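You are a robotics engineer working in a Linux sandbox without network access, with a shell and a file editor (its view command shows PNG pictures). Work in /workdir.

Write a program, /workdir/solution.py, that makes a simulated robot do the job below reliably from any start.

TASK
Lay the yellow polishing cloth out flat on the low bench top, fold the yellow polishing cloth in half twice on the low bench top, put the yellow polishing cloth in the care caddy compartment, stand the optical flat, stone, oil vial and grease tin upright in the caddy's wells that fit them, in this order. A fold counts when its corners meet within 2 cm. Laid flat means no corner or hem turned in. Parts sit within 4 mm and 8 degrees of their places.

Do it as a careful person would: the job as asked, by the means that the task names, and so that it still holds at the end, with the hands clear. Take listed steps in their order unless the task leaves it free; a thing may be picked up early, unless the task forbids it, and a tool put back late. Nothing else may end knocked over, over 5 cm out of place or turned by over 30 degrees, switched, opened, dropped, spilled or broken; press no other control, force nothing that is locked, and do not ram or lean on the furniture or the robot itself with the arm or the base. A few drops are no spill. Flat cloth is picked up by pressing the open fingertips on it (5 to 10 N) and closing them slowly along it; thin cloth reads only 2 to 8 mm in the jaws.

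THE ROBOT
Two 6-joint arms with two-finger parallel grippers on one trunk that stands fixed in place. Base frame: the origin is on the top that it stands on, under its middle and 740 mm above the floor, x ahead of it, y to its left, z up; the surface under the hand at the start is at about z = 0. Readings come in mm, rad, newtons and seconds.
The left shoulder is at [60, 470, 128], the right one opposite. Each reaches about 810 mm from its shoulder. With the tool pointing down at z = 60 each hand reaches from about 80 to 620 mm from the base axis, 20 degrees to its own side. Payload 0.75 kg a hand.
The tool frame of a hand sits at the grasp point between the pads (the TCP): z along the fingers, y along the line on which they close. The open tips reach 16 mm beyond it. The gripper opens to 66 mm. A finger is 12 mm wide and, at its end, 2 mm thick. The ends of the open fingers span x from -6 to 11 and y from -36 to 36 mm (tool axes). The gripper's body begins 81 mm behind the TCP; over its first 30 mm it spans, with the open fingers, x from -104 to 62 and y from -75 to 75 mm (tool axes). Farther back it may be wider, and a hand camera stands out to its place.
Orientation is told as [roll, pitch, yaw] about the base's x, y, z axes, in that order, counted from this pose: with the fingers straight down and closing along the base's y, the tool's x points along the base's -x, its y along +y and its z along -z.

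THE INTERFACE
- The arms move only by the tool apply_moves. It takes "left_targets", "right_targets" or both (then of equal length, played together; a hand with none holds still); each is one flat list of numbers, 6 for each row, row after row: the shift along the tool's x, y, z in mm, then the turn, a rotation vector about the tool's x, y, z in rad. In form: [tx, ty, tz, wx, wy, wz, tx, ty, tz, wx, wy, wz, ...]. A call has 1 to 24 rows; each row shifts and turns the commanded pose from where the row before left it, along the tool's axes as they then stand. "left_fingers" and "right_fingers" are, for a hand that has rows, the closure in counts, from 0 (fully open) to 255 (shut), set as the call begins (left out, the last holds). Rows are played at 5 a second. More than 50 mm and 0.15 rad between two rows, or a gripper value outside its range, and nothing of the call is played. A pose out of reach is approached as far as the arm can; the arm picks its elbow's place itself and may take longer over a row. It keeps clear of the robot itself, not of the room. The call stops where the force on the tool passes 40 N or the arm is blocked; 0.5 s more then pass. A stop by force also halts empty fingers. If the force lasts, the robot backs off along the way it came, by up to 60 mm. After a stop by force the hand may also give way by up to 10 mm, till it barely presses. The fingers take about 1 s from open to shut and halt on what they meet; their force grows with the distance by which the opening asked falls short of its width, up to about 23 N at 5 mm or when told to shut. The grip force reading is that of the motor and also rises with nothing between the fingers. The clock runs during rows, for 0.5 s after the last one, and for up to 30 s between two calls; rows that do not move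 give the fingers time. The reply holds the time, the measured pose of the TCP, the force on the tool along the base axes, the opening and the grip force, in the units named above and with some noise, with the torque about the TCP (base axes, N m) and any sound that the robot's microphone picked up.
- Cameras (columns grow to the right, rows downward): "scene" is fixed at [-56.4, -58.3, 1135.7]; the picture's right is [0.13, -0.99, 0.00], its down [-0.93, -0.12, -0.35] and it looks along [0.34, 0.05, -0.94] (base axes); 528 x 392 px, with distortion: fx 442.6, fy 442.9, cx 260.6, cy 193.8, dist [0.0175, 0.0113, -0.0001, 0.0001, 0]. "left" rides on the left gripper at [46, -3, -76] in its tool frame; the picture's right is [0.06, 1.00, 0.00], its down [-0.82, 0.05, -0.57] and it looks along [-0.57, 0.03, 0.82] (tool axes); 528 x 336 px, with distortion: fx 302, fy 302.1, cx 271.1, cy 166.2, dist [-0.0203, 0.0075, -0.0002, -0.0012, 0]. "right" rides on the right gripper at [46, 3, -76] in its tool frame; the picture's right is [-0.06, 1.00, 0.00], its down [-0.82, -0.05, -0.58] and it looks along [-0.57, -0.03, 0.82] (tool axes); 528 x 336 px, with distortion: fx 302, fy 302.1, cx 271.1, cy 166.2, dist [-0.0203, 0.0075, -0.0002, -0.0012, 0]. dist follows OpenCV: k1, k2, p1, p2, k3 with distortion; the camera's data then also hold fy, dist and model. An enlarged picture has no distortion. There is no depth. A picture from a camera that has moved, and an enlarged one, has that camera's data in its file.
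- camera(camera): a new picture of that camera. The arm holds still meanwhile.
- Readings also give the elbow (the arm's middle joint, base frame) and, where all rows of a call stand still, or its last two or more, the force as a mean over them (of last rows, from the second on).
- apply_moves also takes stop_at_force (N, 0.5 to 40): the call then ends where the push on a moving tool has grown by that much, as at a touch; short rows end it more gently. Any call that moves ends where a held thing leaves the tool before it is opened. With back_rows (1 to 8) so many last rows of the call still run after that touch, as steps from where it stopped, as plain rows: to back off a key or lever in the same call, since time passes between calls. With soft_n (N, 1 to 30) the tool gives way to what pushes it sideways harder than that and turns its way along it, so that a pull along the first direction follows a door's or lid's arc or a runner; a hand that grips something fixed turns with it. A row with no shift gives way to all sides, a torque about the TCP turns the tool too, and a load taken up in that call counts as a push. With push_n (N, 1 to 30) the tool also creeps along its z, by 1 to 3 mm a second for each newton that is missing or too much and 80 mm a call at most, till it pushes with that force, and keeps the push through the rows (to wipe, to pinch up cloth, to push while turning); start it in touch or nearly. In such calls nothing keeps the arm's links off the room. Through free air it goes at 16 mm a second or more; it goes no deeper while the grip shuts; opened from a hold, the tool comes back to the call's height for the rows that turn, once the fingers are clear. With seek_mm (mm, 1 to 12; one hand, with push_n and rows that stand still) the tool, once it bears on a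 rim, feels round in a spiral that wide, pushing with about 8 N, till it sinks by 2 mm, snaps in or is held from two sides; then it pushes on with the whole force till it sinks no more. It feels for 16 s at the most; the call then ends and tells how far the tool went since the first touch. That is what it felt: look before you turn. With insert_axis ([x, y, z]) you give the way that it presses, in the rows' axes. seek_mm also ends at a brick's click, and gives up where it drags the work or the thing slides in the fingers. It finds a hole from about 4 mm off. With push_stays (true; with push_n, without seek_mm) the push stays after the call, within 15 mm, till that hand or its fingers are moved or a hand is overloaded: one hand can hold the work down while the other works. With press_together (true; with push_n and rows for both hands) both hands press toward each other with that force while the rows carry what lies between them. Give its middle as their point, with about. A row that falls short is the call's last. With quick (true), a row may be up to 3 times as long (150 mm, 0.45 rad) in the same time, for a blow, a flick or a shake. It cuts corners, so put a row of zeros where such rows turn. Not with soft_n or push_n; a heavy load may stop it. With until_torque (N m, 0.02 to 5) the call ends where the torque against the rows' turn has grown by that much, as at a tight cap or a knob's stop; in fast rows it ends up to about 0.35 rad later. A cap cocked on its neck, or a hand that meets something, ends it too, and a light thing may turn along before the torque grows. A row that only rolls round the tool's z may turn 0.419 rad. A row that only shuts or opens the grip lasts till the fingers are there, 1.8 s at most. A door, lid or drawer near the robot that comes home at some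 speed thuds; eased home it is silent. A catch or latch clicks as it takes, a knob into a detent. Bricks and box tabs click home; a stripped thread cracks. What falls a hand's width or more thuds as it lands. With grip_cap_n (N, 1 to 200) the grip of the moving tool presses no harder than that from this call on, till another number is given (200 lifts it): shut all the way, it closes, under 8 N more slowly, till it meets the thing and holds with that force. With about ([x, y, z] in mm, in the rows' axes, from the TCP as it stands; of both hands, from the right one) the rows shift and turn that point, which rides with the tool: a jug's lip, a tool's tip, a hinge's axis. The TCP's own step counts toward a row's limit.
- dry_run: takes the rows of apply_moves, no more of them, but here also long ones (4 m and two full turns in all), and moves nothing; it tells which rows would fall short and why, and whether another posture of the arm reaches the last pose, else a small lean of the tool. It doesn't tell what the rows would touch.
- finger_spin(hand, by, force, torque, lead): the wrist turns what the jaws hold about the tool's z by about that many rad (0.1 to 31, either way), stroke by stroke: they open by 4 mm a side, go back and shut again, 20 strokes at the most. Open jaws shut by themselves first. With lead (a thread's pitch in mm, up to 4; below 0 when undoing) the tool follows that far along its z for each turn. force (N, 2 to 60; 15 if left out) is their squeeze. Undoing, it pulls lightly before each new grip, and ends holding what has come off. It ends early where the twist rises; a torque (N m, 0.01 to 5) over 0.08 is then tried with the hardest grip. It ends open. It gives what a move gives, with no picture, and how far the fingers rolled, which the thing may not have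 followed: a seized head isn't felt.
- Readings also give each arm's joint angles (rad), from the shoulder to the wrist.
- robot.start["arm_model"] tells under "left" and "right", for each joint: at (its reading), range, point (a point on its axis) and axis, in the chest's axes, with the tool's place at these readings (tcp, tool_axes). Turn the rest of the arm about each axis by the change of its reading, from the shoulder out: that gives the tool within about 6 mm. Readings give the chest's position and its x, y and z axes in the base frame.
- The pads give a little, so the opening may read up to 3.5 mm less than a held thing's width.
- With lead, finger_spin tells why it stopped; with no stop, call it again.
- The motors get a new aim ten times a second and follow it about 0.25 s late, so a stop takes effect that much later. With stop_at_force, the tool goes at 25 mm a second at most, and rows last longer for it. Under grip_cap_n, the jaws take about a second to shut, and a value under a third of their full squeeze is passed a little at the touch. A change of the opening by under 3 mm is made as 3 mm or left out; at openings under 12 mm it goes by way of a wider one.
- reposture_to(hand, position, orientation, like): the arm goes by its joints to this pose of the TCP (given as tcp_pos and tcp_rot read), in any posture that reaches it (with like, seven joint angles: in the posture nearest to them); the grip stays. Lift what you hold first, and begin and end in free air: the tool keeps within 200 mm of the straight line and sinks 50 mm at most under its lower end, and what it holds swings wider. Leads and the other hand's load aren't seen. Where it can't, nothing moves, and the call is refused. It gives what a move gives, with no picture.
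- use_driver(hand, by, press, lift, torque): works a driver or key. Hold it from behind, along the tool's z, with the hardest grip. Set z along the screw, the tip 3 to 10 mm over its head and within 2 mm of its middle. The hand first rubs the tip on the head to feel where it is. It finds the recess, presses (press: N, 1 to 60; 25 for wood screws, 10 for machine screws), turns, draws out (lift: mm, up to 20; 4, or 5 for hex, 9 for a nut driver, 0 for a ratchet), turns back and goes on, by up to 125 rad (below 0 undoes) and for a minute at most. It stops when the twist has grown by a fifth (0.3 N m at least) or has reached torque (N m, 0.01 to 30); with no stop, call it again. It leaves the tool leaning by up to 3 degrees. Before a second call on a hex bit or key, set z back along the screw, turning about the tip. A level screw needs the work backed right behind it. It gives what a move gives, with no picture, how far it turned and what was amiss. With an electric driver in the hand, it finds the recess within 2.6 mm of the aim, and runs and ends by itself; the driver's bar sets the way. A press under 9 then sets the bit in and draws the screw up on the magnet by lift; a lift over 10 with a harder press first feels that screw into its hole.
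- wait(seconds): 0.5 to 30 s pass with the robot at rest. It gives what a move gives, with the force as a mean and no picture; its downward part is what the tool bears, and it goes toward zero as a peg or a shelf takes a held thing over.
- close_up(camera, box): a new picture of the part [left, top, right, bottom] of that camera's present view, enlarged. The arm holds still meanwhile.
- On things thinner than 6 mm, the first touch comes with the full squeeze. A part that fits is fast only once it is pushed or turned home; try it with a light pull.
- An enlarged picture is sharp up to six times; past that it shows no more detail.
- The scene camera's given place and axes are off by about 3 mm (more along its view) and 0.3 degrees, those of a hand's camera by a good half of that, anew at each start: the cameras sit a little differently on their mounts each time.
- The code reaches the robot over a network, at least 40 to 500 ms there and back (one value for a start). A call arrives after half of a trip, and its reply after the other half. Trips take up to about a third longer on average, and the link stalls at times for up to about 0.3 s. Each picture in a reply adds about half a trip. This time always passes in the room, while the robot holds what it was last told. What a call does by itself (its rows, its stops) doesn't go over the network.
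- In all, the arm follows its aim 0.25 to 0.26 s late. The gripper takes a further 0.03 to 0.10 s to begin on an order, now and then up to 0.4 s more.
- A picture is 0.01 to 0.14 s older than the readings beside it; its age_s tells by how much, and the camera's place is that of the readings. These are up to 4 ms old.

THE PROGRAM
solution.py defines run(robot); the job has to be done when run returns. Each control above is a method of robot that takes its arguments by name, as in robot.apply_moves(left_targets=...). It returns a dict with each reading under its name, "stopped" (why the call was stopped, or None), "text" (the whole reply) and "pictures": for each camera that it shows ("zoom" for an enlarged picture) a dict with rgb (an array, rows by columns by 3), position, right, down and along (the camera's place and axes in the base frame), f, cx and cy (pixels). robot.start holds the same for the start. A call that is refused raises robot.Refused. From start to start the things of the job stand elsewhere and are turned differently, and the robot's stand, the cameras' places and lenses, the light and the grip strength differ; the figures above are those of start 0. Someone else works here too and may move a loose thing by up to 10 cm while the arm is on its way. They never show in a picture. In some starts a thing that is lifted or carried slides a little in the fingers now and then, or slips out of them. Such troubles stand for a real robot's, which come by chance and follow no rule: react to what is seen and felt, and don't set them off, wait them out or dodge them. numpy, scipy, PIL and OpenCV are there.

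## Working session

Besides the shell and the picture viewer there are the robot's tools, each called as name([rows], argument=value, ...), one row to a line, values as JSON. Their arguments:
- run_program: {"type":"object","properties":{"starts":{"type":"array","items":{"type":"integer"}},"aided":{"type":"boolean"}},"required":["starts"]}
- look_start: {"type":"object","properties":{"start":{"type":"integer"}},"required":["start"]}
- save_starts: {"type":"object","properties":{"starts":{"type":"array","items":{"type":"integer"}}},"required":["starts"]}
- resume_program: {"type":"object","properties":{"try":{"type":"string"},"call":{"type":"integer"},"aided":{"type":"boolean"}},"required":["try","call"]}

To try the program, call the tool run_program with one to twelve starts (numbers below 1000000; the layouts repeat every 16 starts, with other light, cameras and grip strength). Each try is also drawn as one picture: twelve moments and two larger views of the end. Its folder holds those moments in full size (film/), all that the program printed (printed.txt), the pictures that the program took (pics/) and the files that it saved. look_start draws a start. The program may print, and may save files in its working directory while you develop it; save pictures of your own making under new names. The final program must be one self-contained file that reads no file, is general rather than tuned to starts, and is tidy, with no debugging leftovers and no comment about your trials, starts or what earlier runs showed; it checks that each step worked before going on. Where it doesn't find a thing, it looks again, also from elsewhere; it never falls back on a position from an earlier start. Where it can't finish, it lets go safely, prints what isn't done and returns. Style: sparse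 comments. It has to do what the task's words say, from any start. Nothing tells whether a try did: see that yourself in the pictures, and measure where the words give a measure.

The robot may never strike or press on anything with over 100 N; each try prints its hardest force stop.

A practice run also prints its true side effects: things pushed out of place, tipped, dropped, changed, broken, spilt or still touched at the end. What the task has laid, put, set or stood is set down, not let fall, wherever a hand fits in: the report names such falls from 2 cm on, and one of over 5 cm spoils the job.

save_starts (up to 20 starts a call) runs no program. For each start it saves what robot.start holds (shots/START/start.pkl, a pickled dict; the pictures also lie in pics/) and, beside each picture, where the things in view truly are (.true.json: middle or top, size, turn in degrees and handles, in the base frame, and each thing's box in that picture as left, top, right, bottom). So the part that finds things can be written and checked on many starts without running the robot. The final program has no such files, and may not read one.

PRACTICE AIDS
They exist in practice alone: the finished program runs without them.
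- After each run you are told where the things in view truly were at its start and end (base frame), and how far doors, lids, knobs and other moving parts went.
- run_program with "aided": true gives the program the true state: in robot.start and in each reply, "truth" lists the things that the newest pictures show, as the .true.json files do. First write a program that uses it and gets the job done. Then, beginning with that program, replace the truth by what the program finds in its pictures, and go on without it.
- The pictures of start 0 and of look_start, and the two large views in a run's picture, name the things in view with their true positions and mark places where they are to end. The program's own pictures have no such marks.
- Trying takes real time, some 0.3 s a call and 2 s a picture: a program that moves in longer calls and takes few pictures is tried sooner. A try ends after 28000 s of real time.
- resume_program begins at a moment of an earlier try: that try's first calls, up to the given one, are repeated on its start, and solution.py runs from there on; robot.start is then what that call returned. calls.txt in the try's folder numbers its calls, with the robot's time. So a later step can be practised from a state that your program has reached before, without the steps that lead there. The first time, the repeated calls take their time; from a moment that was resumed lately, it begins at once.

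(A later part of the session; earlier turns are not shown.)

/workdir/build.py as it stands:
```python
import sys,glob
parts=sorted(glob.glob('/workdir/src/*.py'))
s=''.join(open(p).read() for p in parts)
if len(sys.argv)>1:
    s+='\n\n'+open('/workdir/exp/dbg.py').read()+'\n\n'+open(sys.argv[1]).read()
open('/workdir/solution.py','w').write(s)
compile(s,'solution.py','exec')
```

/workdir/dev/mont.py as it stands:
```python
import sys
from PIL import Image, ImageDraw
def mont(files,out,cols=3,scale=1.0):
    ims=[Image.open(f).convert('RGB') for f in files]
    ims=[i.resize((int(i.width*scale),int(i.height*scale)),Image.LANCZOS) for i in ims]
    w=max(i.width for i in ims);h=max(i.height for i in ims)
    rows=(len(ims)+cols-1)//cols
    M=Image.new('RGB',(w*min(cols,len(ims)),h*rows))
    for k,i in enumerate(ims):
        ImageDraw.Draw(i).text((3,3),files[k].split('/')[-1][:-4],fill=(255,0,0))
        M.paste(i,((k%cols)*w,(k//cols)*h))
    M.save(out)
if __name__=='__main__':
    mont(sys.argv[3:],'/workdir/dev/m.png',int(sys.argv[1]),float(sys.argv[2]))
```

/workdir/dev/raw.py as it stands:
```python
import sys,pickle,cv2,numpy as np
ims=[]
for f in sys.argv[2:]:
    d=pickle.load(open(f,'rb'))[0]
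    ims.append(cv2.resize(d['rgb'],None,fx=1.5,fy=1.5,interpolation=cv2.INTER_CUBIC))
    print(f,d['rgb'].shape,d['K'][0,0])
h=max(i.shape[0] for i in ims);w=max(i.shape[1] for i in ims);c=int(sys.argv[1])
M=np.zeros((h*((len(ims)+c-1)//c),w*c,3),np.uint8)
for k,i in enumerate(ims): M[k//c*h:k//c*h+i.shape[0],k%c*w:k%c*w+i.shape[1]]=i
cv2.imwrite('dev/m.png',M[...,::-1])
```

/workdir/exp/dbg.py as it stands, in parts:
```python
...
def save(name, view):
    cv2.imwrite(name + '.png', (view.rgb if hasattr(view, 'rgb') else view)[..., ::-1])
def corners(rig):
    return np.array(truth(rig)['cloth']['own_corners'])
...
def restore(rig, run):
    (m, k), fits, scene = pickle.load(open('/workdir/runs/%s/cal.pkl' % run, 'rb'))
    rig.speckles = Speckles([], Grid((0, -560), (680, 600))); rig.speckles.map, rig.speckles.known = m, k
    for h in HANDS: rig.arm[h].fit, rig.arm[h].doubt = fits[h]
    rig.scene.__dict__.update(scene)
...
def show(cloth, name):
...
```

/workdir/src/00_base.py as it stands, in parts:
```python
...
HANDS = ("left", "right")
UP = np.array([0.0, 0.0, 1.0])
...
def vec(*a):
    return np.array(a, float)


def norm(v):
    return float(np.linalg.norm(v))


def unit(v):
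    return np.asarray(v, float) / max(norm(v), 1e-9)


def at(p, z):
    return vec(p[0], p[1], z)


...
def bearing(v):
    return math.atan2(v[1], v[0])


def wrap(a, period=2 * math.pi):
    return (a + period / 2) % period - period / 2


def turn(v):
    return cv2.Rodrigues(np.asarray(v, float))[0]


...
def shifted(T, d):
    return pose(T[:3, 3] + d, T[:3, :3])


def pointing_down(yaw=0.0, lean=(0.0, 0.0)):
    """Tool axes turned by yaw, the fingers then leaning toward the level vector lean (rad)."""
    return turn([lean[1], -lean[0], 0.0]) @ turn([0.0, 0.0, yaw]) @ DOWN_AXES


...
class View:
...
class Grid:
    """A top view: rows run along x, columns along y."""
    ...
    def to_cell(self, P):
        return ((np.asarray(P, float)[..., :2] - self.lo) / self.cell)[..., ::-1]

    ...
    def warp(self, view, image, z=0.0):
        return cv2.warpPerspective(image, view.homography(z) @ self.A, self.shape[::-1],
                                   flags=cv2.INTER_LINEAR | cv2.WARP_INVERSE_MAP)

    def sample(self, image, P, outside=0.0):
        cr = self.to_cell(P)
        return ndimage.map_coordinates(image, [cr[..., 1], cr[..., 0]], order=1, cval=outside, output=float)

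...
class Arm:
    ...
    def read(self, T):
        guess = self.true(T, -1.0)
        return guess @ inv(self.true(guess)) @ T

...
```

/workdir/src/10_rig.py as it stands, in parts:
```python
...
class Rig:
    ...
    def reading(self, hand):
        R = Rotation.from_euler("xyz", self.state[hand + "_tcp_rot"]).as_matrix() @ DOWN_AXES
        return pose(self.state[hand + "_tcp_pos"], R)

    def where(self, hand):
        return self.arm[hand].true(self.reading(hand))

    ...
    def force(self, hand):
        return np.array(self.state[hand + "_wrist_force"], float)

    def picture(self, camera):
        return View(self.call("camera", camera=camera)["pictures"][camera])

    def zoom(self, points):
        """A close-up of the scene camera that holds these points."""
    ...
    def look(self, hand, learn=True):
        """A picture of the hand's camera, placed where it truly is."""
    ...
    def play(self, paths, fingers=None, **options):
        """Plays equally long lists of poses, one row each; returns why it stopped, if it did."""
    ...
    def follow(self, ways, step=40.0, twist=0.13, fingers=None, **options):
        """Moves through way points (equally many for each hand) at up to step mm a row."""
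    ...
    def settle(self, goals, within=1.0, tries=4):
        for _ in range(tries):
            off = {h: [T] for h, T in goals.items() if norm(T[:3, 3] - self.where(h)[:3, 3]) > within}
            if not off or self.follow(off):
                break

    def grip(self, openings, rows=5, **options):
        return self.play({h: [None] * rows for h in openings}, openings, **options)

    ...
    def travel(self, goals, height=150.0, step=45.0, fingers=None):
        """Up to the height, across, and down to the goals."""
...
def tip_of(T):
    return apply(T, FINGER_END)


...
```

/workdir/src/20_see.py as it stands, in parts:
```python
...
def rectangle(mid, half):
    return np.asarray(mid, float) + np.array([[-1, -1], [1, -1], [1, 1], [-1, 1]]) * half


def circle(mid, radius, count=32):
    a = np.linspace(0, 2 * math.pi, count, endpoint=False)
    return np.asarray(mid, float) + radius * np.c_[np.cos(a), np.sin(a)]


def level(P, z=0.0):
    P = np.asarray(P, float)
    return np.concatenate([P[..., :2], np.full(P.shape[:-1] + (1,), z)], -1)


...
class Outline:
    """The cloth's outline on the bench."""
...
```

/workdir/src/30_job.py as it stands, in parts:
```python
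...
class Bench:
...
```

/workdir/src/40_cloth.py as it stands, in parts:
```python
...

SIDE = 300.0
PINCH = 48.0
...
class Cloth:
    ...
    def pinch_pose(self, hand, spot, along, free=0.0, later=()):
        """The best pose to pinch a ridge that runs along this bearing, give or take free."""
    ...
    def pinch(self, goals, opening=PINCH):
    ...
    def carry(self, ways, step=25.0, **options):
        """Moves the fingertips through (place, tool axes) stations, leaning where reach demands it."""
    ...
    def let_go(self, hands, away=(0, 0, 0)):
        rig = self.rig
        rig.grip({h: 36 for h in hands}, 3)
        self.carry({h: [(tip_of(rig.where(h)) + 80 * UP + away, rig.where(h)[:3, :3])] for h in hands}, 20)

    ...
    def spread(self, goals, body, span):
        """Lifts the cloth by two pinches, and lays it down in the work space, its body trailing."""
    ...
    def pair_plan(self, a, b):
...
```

View /workdir/dev/m.png

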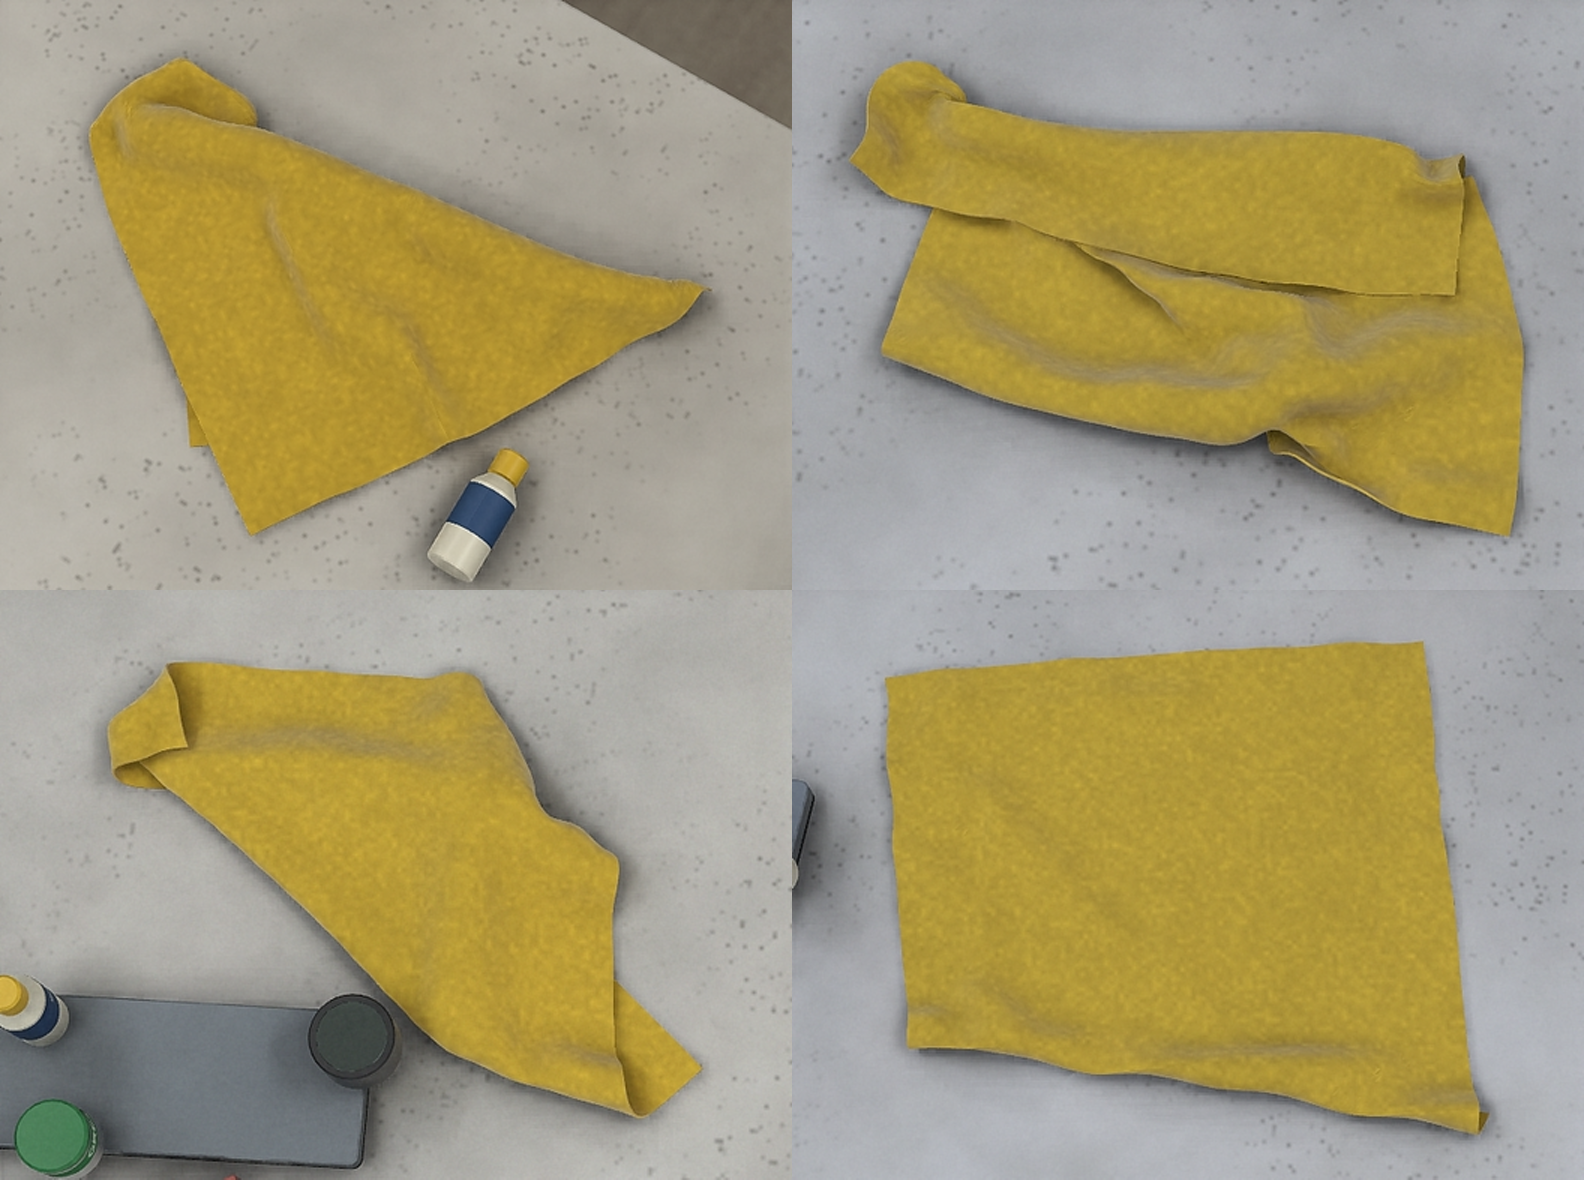

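```bash
cd /workdir
cat > dev/lib.py <<'E'
import glob,pickle,sys,os
src=''.join(open(p).read() for p in sorted(glob.glob('/workdir/src/*.py')))
def log(*a): pass
exec(compile(src,'src','exec'))
np.set_printoptions(precision=2, suppress=True, linewidth=200)
def mkview(d):
    v=View.__new__(View); v.__dict__.update(d); return v
def sheet(ims,c,out='/workdir/dev/m.png',scale=1.0):
    ims=[cv2.resize(i,None,fx=scale,fy=scale,interpolation=cv2.INTER_AREA) if scale!=1 else i for i in ims]
    h=max(i.shape[0] for i in ims);w=max(i.shape[1] for i in ims)
    M=np.zeros((h*((len(ims)+c-1)//c),w*min(c,len(ims)),3),np.uint8)
    for k,i in enumerate(ims): M[k//c*h:k//c*h+i.shape[0],k%c*w:k%c*w+i.shape[1]]=i
    cv2.imwrite(out,M[...,::-1])
def text(im,s,at=(3,14),col=(255,0,0),size=0.45):
    cv2.putText(im,str(s),tuple(int(a) for a in at),cv2.FONT_HERSHEY_SIMPLEX,size,col,1,cv2.LINE_AA)
E
cat > dev/halo.py <<'E'
from lib import *
ims=[]
for f in sorted(glob.glob('/workdir/runs/009_start*/c[1-5].pkl')):
    d,white,T=pickle.load(open(f,'rb')); v=mkview(d); sh=Outline(v,white)
    if sh.area<26000: continue
    P=sh.points; t=np.roll(P,-4,0)-np.roll(P,4,0); t/=np.linalg.norm(t,axis=1,keepdims=True); n=np.c_[t[:,1],-t[:,0]]
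    g=sh.grid; top=g.warp(v,v.rgb,0).astype(np.float32); grey=(top/white).mean(2)
    ring=lambda ds:np.median([g.sample(grey,P+n*k) for k in ds],0)
    near=ring((4,5,6,7)); 
    dist=cv2.distanceTransform(1-sh.mask,cv2.DIST_L2,3)
    ok=((dist>22)&(dist<60)&(grey>0.7)).astype(np.float32)
    bg=cv2.GaussianBlur(grey*ok,(0,0),30)/(cv2.GaussianBlur(ok,(0,0),30)+1e-6)
    halo=ndimage.median_filter(1-near/g.sample(bg,P),15,mode='wrap')
    G=Grid(sh.mid-210,sh.mid+210); im=G.warp(v,v.rgb,2)
    for p,h in zip(P+n*12,halo):
        c=cv2.applyColorMap(np.uint8([[np.clip(h/0.4,0,1)*255]]),cv2.COLORMAP_JET)[0,0][::-1]
        cv2.circle(im,tuple(G.to_cell(p).astype(int).tolist()),2,c.tolist(),-1)
    for c in T['cloth']['own_corners']: cv2.drawMarker(im,tuple(G.to_cell(c).astype(int).tolist()),(255,0,255),cv2.MARKER_CROSS,9,2)
    im=im[::-1,::-1].copy(); text(im,f[-14:-4]); ims.append(im)
sheet(ims[:20],5,scale=0.75)
E
cd dev && python3 halo.py
```

```text
(no output)
```

View /workdir/dev/m.png

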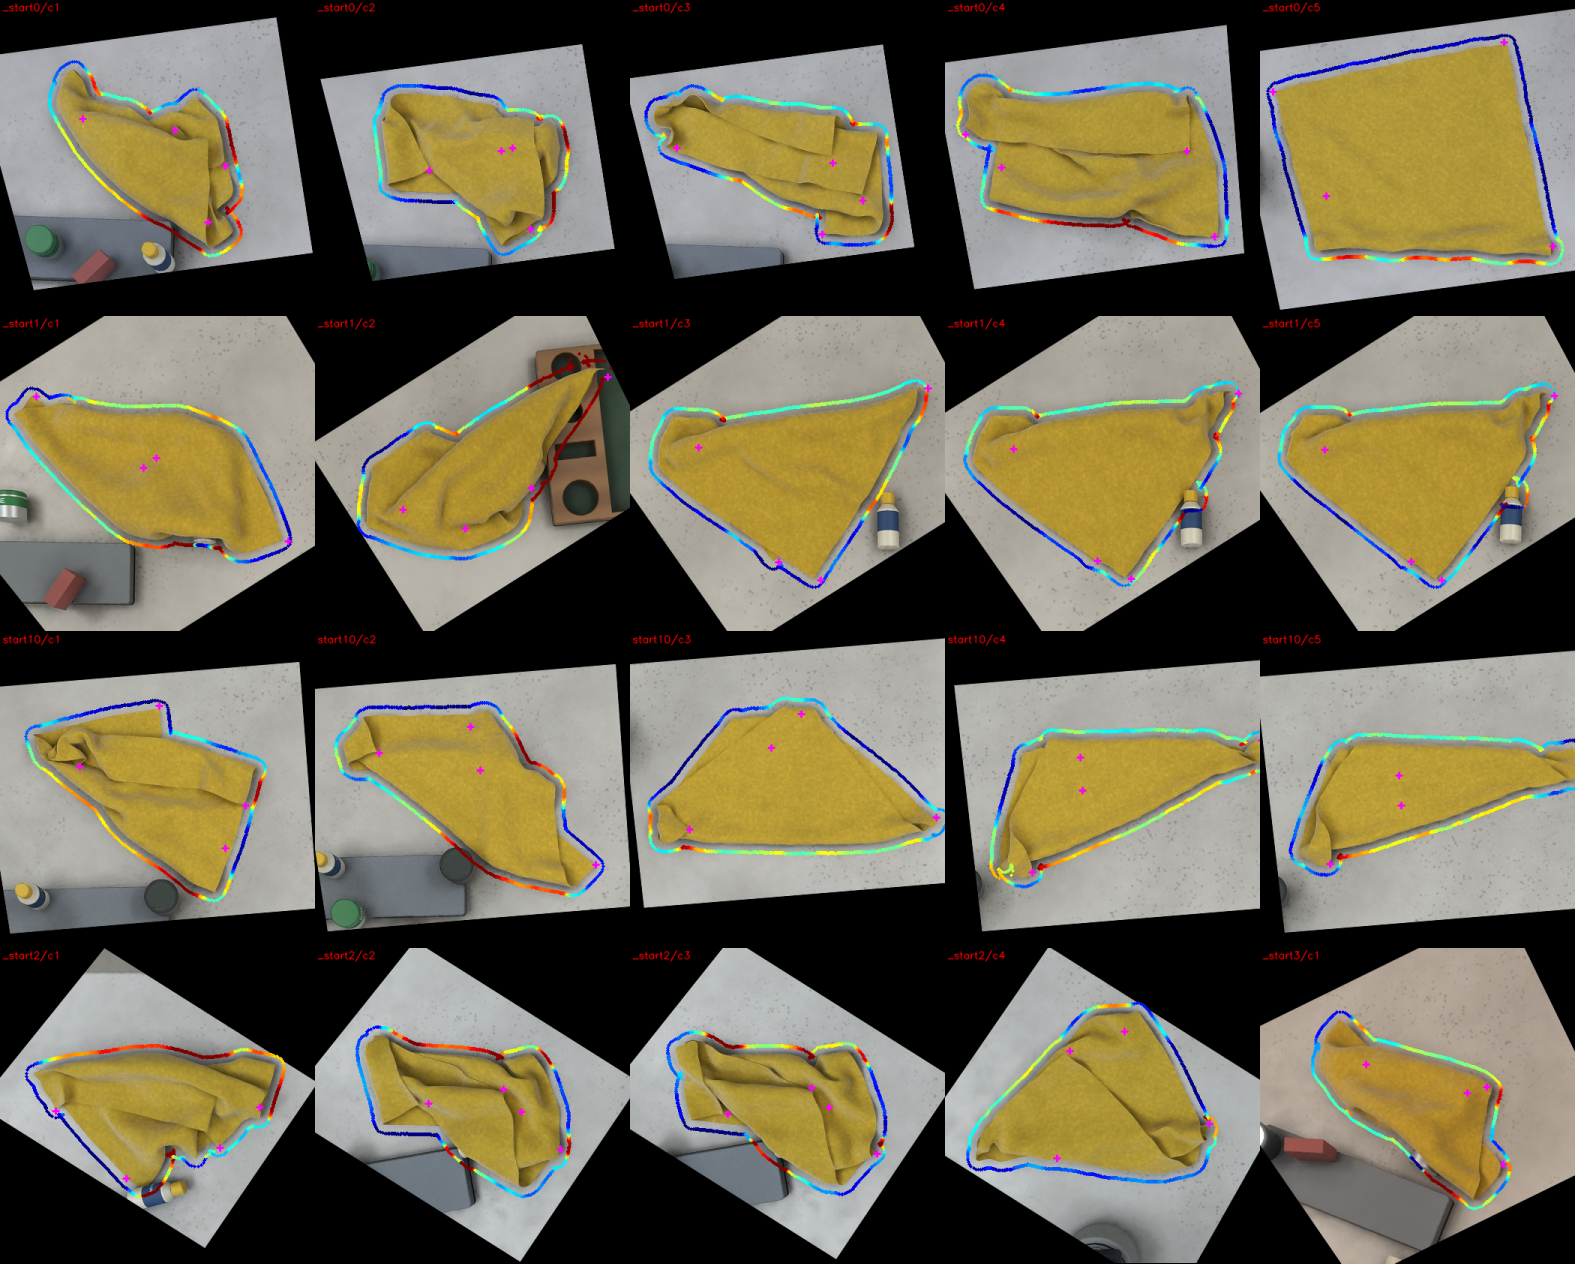

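```bash
cd /workdir && tail -3 runs/009_start0/calls.txt | cut -c1-200 && cat > exp/e8.py <<'E'
def run(robot):
    rig=Rig(robot); restore(rig,'009_start0')
    bench=Bench(rig); cloth=Cloth(bench,170)
    try:
        sh=cloth.look(); show(cloth,'c0')
        tips=sorted(sh.tips(),key=lambda t:-t['at'][0])[:2]
        plan=cloth.pair_plan(*tips)
        cloth.spread(plan[0],plan[1],plan[2]+3)
        sh=cloth.look(); show(cloth,'c1')
        tips=sorted(sh.tips(),key=lambda t:t['at'][0])[:2]
        plan=cloth.pair_plan(*tips)
        cloth.spread(plan[0],plan[1],plan[2]+3)
        sh=cloth.look(); show(cloth,'c2')
    except Failed as e: log('FAILED',e)
E
python3 build.py exp/e8.py
```

```text
115 266.4 s apply_moves
116 266.6 s camera
117 266.9 s close_up
```

resume_program(try="009_start0", call=117, aided=true)

```text
start 0: the program ran to its end; ended at 356 s after 37 calls; force stops 0; side effects: none; picture: runs/010_start0/film.png
truly, at the start (base frame, mm): yellow polishing cloth middle [420.0, 336.0, 20.0], its own corners [[476.0, 338.0, 1.0], [420.0, 444.0, 16.0], [404.0, 343.0, 84.0], [357.0, 239.0, 1.0]], 24% lying open; low bench top top [230.0, -200.0, 0.0], turned 90.0 degrees; care caddy compartment top [417.0, -125.0, 5.0], turned 161.0 degrees; wooden care caddy middle [405.0, -158.0, 11.0], turned 161.0 degrees; round optical flat middle [302.0, 496.0, 34.0], turned -50.0 degrees; red deburring stone middle [232.0, 338.0, 35.0], turned 44.0 degrees; small oil vial middle [245.0, 252.0, 54.0], turned 174.0 degrees; small grease tin middle [267.0, 402.0, 36.0], turned 88.0 degrees; grey care kit board middle [266.0, 375.0, 9.0], turned 88.0 degrees
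truly, at the end (base frame, mm): yellow polishing cloth middle [288.0, 13.0, 2.0], its own corners [[186.0, -153.0, 1.0], [184.0, 163.0, 1.0], [430.0, 178.0, 5.0], [447.0, -135.0, 1.0]], 90% lying open; low bench top top [230.0, -200.0, 0.0], turned 90.0 degrees; care caddy compartment top [417.0, -425.0, 5.0], turned 161.0 degrees; wooden care caddy middle [405.0, -458.0, 11.0], turned 161.0 degrees; round optical flat middle [302.0, 496.0, 34.0], turned -50.0 degrees; red deburring stone middle [232.0, 338.0, 35.0], turned 44.0 degrees; small oil vial middle [245.0, 252.0, 54.0], turned 174.0 degrees; small grease tin middle [267.0, 402.0, 36.0], turned 88.0 degrees; grey care kit board middle [266.0, 375.0, 9.0], turned 88.0 degrees
```

```bash
cd /workdir && cat runs/010_start0/log.txt && python3 dev/raw.py 2 runs/010_start0/c[12].pkl && ls runs/010_start0/film
```

```text
c0 [[169, -155, 4], [236, 147, 1], [375, 218, 3], [441, -90, 1]] sides [309.4 156.1 315.  279.7] 0.8 top 18.0
c0 area 77884 t 266.9 call 3
  pinch [('left', array([ 0.3, -4.6,  0.1]), 2.8), ('right', array([-0. ,  3.4,  0.8]), 3.0)]
  lifted None [('left', np.float64(19.51549317729058), 2.8), ('right', np.float64(11.594616555514508), 2.8)]
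  up 283.7148895286703 286.7148895286703 289.14244821748883 [-1.1  5.1 -5.6] [ 0.4  0.7 -1.2]
  wide 289.17955709393635 [-0.6 -0.1  2.6] [-0.8 -2.7 -5.2]
c1 [[201, -160, 1], [198, 153, 1], [482, 157, 1], [453, -145, 1]] sides [313.  284.  303.4 252.4] 0.9 top 25.0
c1 area 89064 t 312.4 call 21
  pinch [('left', array([ 0.9, -1.7,  0.5]), 3.0), ('right', array([1.4, 0.7, 0.1]), 4.0)]
  lifted None [('left', np.float64(21.137992122011653), 2.8), ('right', np.float64(22.51180562907144), 3.0)]
  up 282.3762841785081 285.3762841785081 283.37472351278313 [ 8.4 -6.3  6.8] [ 0.8  1.5 -1.9]
  wide 285.533681372137 [ 8.1 -6.9  5.9] [6.5 4.  3.4]
c2 [[186, -153, 1], [184, 163, 1], [430, 178, 5], [447, -135, 1]] sides [316.  246.5 313.5 261.6] 0.9 top 16.0
c2 area 88144 t 355.0 call 37
runs/010_start0/c1.pkl (393, 528, 3) 1314.3
runs/010_start0/c2.pkl (393, 528, 3) 1336.3
00_0s.png
01_27s.png
02_44s.png
03_74s.png
04_97s.png
05_124s.png
06_152s.png
07_196s.png
08_235s.png
09_267s.png
10_313s.png
11_356s.png
```

View /workdir/dev/m.png

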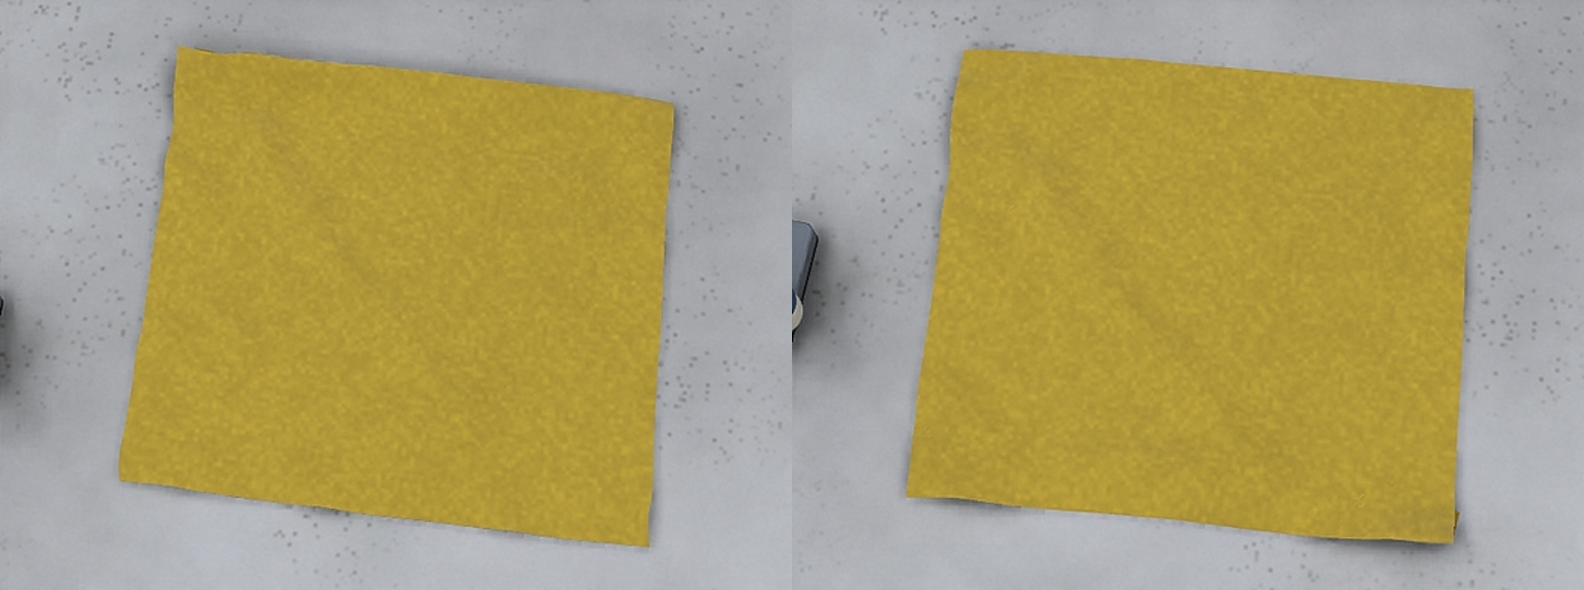

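```bash
cd /workdir && sed -i 's/^SIDE = 300.0/SIDE = 313.0/' src/40_cloth.py && cat > exp/e9.py <<'E'
def down_axis(rig,h): return (rig.reading(h)[:3,:3].T@-UP).round(3).tolist()
def wipe(cloth,spots,d,push=4):
    rig=cloth.rig
    goals={h:cloth.pinch_pose(h,p,bearing(d)+math.pi/2)[1] for h,p in spots.items()}
    rig.travel({h: shifted(T, 40 * UP) for h, T in goals.items()}, 130, fingers={h: 0 for h in goals})
    near = {h: shifted(T, 7 * UP) for h, T in goals.items()}
    rig.follow({h: [T] for h, T in near.items()}, 15)
    rig.settle(near, 2.0, 2)
    rig.play({h: [None] * 4 for h in goals}, push_n=push)
    log('pressed',[(tip_of(rig.where(h)),rig.force(h)) for h in goals])
    s=rig.follow({h:[shifted(rig.where(h),at(d,0))] for h in goals},10,push_n=push)
    log('wiped',s,[(tip_of(rig.where(h)),rig.force(h)) for h in goals])
    rig.follow({h:[shifted(rig.where(h),70*UP)] for h in goals},20)
def fold(cloth,spots,targets,lean=0.0,name='f'):
    rig=cloth.rig
    d=unit(at(np.mean([targets[h]-spots[h] for h in spots],0),0))
    goals={h:cloth.pinch_pose(h,p,bearing(d)+math.pi/2)[1] for h,p in spots.items()}
    if not cloth.pinch(goals): log('no hold')
    ways={}
    for h,T in goals.items():
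        a,b=at(spots[h],0),at(targets[h],0); L=norm(b-a); R=pointing_down(bearing(-T[:3,0]))
        ways[h]=[(a+(b-a)*s+UP*z, turn(np.cross(UP,d)*lean*k)@R) for s,z,k in ((0.2,0.27*L,0.2),(0.5,0.42*L,0.6),(0.8,0.25*L,1),(1,25,1),(1,12,1))]
    cloth.carry(ways,15)
    log('laid',[tip_of(rig.where(h))-at(targets[h],0) for h in goals], corners(rig).tolist())
    for h in goals: save(name+h,rig.picture(h))
    save(name+'z',rig.zoom(level(np.array(list(targets.values())).mean(0)+rectangle((0,0),170))))
    cloth.let_go(list(goals))
def run(robot):
    rig=Rig(robot); restore(rig,'009_start0')
    bench=Bench(rig); cloth=Cloth(bench,170)
    try:
        sh=cloth.look(); show(cloth,'c0')
        a,b=sorted(sorted([t['at'] for t in sh.tips()],key=lambda p:-p[0])[:2],key=lambda p:-p[1])
        wipe(cloth,{'left':a+(-30,-50),'right':b+(-30,50)},vec(80,0))
        sh=cloth.look(); show(cloth,'c1')
        P=sorted([t['at'] for t in sh.tips()],key=lambda p:-p[0])
        a,b=sorted(P[:2],key=lambda p:-p[1]); c,d=sorted(P[-2:],key=lambda p:-p[1])
        u=unit(b-a); v=unit(c-a)
        fold(cloth,{'left':a+14*u+26*v,'right':b-14*u+26*v},{'left':c+14*u-10*v,'right':d-14*u-10*v},0.5)
        sh=cloth.look(); show(cloth,'c2')
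    except Failed as e: log('FAILED',e)
E
python3 build.py exp/e9.py; tail -1 runs/010_start0/calls.txt
```

```text
154 355.4 s close_up
```

resume_program(try="010_start0", call=154, aided=true)

```text
start 0: the program ran to its end; ended at 418 s after 34 calls; force stops 0; side effects: none; picture: runs/011_start0/film.png
truly, at the start (base frame, mm): yellow polishing cloth middle [420.0, 336.0, 20.0], its own corners [[476.0, 338.0, 1.0], [420.0, 444.0, 16.0], [404.0, 343.0, 84.0], [357.0, 239.0, 1.0]], 24% lying open; low bench top top [230.0, -200.0, 0.0], turned 90.0 degrees; care caddy compartment top [417.0, -125.0, 5.0], turned 161.0 degrees; wooden care caddy middle [405.0, -158.0, 11.0], turned 161.0 degrees; round optical flat middle [302.0, 496.0, 34.0], turned -50.0 degrees; red deburring stone middle [232.0, 338.0, 35.0], turned 44.0 degrees; small oil vial middle [245.0, 252.0, 54.0], turned 174.0 degrees; small grease tin middle [267.0, 402.0, 36.0], turned 88.0 degrees; grey care kit board middle [266.0, 375.0, 9.0], turned 88.0 degrees
truly, at the end (base frame, mm): yellow polishing cloth middle [292.0, -21.0, 3.0], its own corners [[304.0, -183.0, 2.0], [238.0, 126.0, 1.0], [240.0, 127.0, 20.0], [304.0, -176.0, 6.0]], 42% lying open; low bench top top [230.0, -200.0, 0.0], turned 90.0 degrees; care caddy compartment top [417.0, -425.0, 5.0], turned 161.0 degrees; wooden care caddy middle [405.0, -458.0, 11.0], turned 161.0 degrees; round optical flat middle [302.0, 496.0, 34.0], turned -50.0 degrees; red deburring stone middle [232.0, 338.0, 35.0], turned 44.0 degrees; small oil vial middle [245.0, 252.0, 54.0], turned 174.0 degrees; small grease tin middle [267.0, 402.0, 36.0], turned 88.0 degrees; grey care kit board middle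 [266.0, 375.0, 9.0], turned 88.0 degrees
```

```bash
cd /workdir && cat runs/011_start0/log.txt && cd runs/011_start0 && python3 ../../dev/mont.py 3 1 c1.png fleft.png fright.png fz.png c2.png
```

```text
c0 [[186, -153, 1], [184, 163, 1], [430, 178, 5], [447, -135, 1]] sides [316.  246.5 313.5 261.6] 0.9 top 16.0
c0 area 88142 t 355.4 call 3
pressed [(array([405.4, 130.8,  11.5]), array([-2.5, 14.2,  9.9])), (array([423.4, -95.5,   0.4]), array([  1.5, -11.6,   5.3]))]
wiped None [(array([484.4, 133.2,  14.9]), array([-6.7, 17. ,  6. ])), (array([502.2, -90.5,   1. ]), array([ -8.4, -17.6,   5.9]))]
c1 [[287, -185, 2], [221, 125, 1], [460, 183, 4], [534, -122, 1]] sides [316.9 246.  313.9 254.9] 0.9 top 11.0
c1 area 88756 t 379.3 call 15
  pinch [('left', array([-0.1, -3.3, -0.2]), 3.2), ('right', array([1. , 1.9, 1.8]), 3.0)]
  lifted None [('left', np.float64(14.875046357596704), 2.8), ('right', np.float64(20.58163992195857), 2.8)]
laid [array([44. ,  7.8, 68.1]), array([26.3,  4.5, 44.5])] [[304.0, -183.0, 3.0], [239.0, 125.0, 1.0], [260.0, 133.0, 64.0], [310.0, -175.0, 37.0]]
c2 [[304, -183, 2], [238, 126, 1], [240, 127, 20], [304, -176, 6]] sides [316.   19.1 310.    8.1] 0.42 top 21.0
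c2 area 39410 t 417.9 call 34
```

View /workdir/dev/m.png

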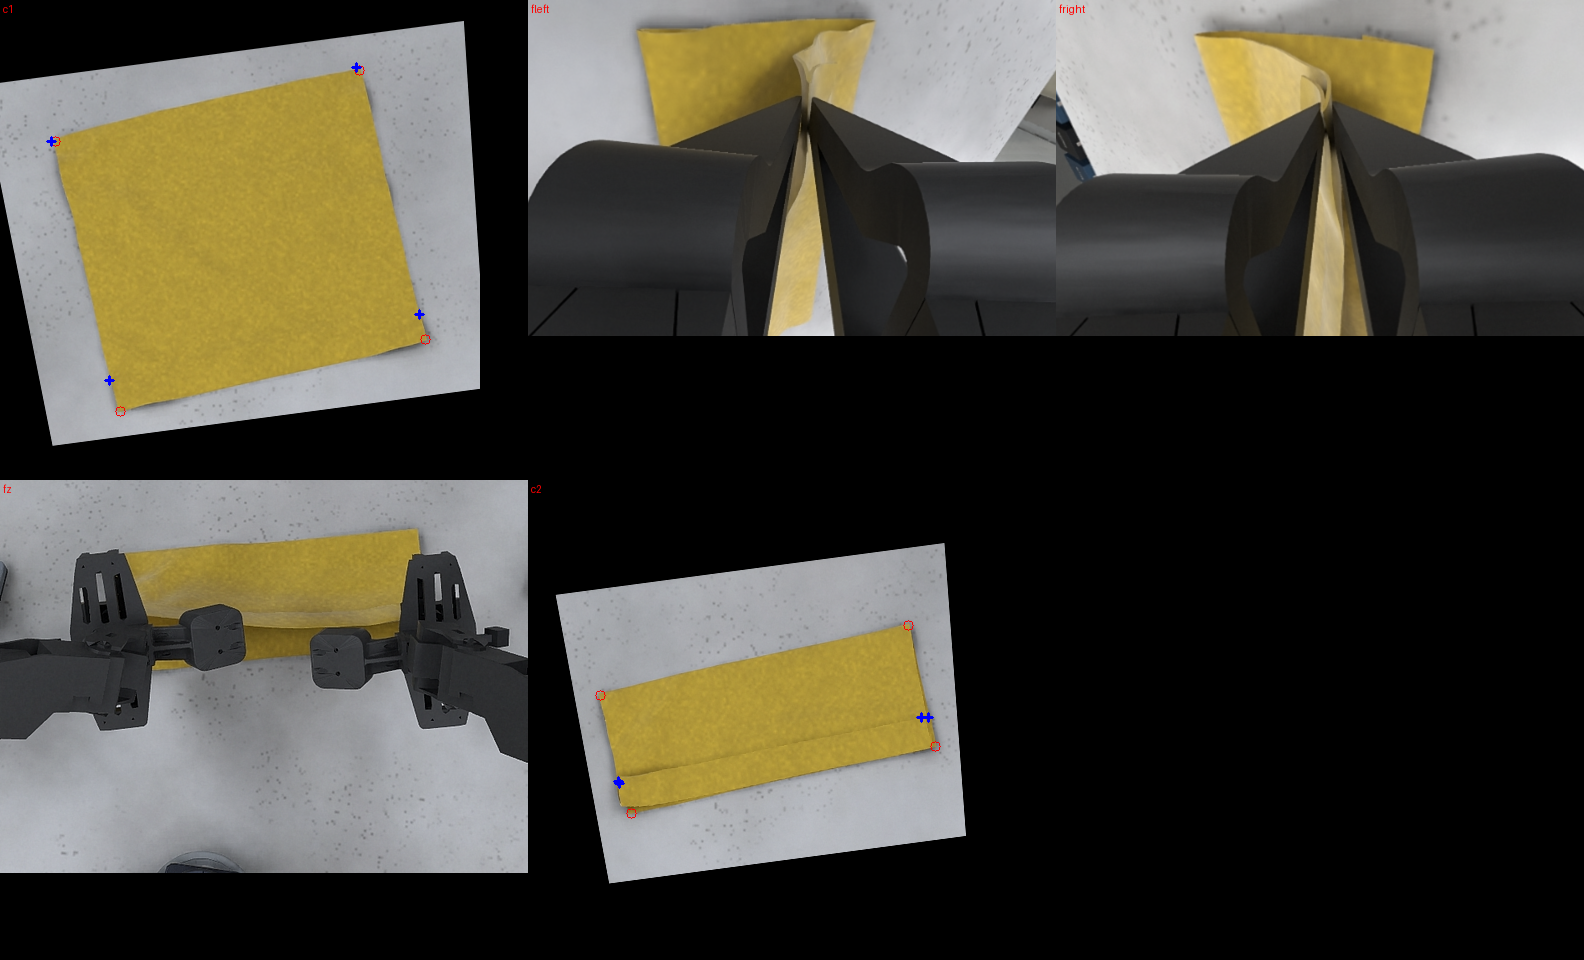

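```bash
cd /workdir
cat >> exp/dbg.py <<'E'
_play = Rig.play
def _checked(self, paths, fingers=None, **o):
    s = _play(self, paths, fingers, **o)
    for h, p in paths.items():
        if p[-1] is not None and not s and norm(p[-1][:3, 3] - self.where(h)[:3, 3]) > 22:
            log('SHORT', h, p[-1][:3, 3], self.where(h)[:3, 3], 'call', self.calls, [l for l in self.state['text'].split('\n') if not l.startswith(('left_', 'right_', 'chest', 'time', 'truth'))][:3])
    return s
Rig.play = _checked
E
cat > exp/e10.py <<'E'
def variant(cloth,far,phi,slack,release,name):
    rig=cloth.rig; sh=cloth.outline
    P=sorted([t['at'] for t in sh.tips()],key=lambda p:-p[0]*far)[:2]
    a,b=sorted(P,key=lambda p:-p[1]); u=unit(b-a); v=vec(-u[1],u[0]); v*=np.sign((sh.mid-a)@v)
    side,lead,span={0:(14,26,285),45:(24,24,250),-45:(23,23,250),90:(27,10,236)}[phi]
    f=math.radians(phi); goals={}
    for h,c,w in (('left',a,u),('right',b,-u)):
        ridge=w*math.cos(f)-v*math.sin(f)
        goals[h]=cloth.pinch_pose(h,c+side*w+lead*v,bearing(ridge))[1]
    ok=cloth.pinch(goals)
    tips={h:tip_of(T) for h,T in goals.items()}
    swing=turn([0,0,wrap(math.pi/2-bearing(tips['left']-tips['right']))])
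    upright={h:pointing_down(bearing(-T[:3,0])) for h,T in goals.items()}
    span-=slack
    def st(places): return {h:[(vec(x,s*span/2,z),swing@upright[h]) for x,z in places] for h,s in zip(HANDS,(1,-1))}
    x=345-far*140
    cloth.carry(st([(345+far*60,150),(x,340),(x-far*20,290),(x+far*230,60),(x+far*285,22 if release else 10)]))
    if release:
        cloth.carry(st([(x+far*277,4)]),8)
        rig.play({h:[None]*4 for h in HANDS},push_n=6)
        rig.grip({h:50 for h in HANDS},6,push_n=6)
        cloth.carry({h:[(tip_of(rig.where(h))+80*UP,rig.where(h)[:3,:3])] for h in HANDS},20)
    else: cloth.let_go(HANDS)
    cloth.look(); show(cloth,name)
def run(robot):
    rig=Rig(robot); restore(rig,'009_start0')
    bench=Bench(rig); cloth=Cloth(bench,170)
    cloth.look(); far=1
    for k,v in enumerate([(0,0,1),(45,5,1),(90,5,1),(-45,5,1),(45,5,0),(90,5,0),(-45,5,0),(0,30,0)]):
        log('VARIANT',v)
        try: variant(cloth,far,*v,'c%d'%k)
        except Failed as e:
            log('FAILED',e); cloth.let_go(HANDS); cloth.look()
        far=-far
E
python3 build.py exp/e10.py
```

```text
(no output)
```

resume_program(try="010_start0", call=154, aided=true)

```text
start 0: the program crashed; ended at 449 s after 38 calls; force stops 0; side effects: none; picture: runs/012_start0/film.png
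truly, at the start (base frame, mm): yellow polishing cloth middle [420.0, 336.0, 20.0], its own corners [[476.0, 338.0, 1.0], [420.0, 444.0, 16.0], [404.0, 343.0, 84.0], [357.0, 239.0, 1.0]], 24% lying open; low bench top top [230.0, -200.0, 0.0], turned 90.0 degrees; care caddy compartment top [417.0, -125.0, 5.0], turned 161.0 degrees; wooden care caddy middle [405.0, -158.0, 11.0], turned 161.0 degrees; round optical flat middle [302.0, 496.0, 34.0], turned -50.0 degrees; red deburring stone middle [232.0, 338.0, 35.0], turned 44.0 degrees; small oil vial middle [245.0, 252.0, 54.0], turned 174.0 degrees; small grease tin middle [267.0, 402.0, 36.0], turned 88.0 degrees; grey care kit board middle [266.0, 375.0, 9.0], turned 88.0 degrees
truly, at the end (base frame, mm): yellow polishing cloth middle [367.0, 119.0, 8.0], its own corners [[344.0, 87.0, 1.0], [184.0, 145.0, 6.0], [457.0, 82.0, 25.0], [521.0, 106.0, 1.0]], 42% lying open; low bench top top [230.0, -200.0, 0.0], turned 90.0 degrees; care caddy compartment top [417.0, -425.0, 5.0], turned 161.0 degrees; wooden care caddy middle [405.0, -458.0, 11.0], turned 161.0 degrees; round optical flat middle [302.0, 496.0, 34.0], turned -50.0 degrees; red deburring stone middle [232.0, 338.0, 35.0], turned 44.0 degrees; small oil vial middle [245.0, 252.0, 54.0], turned 174.0 degrees; small grease tin middle [267.0, 402.0, 36.0], turned 88.0 degrees; grey care kit board middle [266.0, 375.0, 9.0], turned 88.0 degrees
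Traceback (most recent call last):
  File "solution.py", line 1077, in run
    try: variant(cloth,far,*v,'c%d'%k)
         ~~~~~~~^^^^^^^^^^^^^^^^^^^^^^
  File "solution.py", line 1056, in variant
    ok=cloth.pinch(goals)
  File "solution.py", line 854, in pinch
    rig.travel({h: shifted(T, 50 * UP) for h, T in goals.items()}, 130, fingers={h: opening for h in goals})
                   ~~~~~~~^^^^^^^^^^^^
  File "solution.py", line 72, in shifted
    return pose(T[:3, 3] + d, T[:3, :3])
                ~^^^^^^^
TypeError: 'NoneType' object is not subscriptable
```

```bash
cd /workdir && cat runs/012_start0/log.txt && python3 dev/raw.py 2 runs/012_start0/c[0-7].pkl
```

```text
VARIANT (0, 0, 1)
  pinch [('left', array([-0.3, -4.9, -0.1]), 3.2), ('right', array([-1.3,  3.1,  1.2]), 2.8)]
  lifted None [('left', np.float64(16.01373591857105), 2.8), ('right', np.float64(14.90935334741737), 2.8)]
SHORT left [491.5 143.2  95.9] [487.  144.8  71.1] call 17 ["left joints allow a turn about the tool's z of: [2.094, -3.84]", "right joints allow a turn about the tool's z of: [3.84, -2.094]"]
SHORT right [ 487.6 -140.4   97.4] [ 484.5 -143.5   71. ] call 17 ["left joints allow a turn about the tool's z of: [2.094, -3.84]", "right joints allow a turn about the tool's z of: [3.84, -2.094]"]
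c0 [[231, -158, 1], [234, 158, 1], [527, 166, 1], [536, -141, 1]] sides [316.  293.1 307.1 305.5] 0.94 top 14.0
c0 area 92250 t 401.8 call 21
VARIANT (45, 5, 1)
  pinch [('left', array([ 0.1, -1.3,  0.2]), 3.2), ('right', array([-0. ,  2.4,  0.3]), 0.0)]
  lifted None [('left', np.float64(20.098146859194312), 2.8), ('right', np.float64(20.56108131690515), 0.0)]
c1 [[344, 87, 1], [184, 145, 6], [457, 82, 25], [521, 106, 1]] sides [170.3 280.8  72.4 178. ] 0.42 top 32.0
c1 area 40132 t 448.6 call 38
VARIANT (90, 5, 1)
runs/012_start0/c0.pkl (393, 528, 3) 1298.8
runs/012_start0/c1.pkl (393, 528, 3) 1307.7
```

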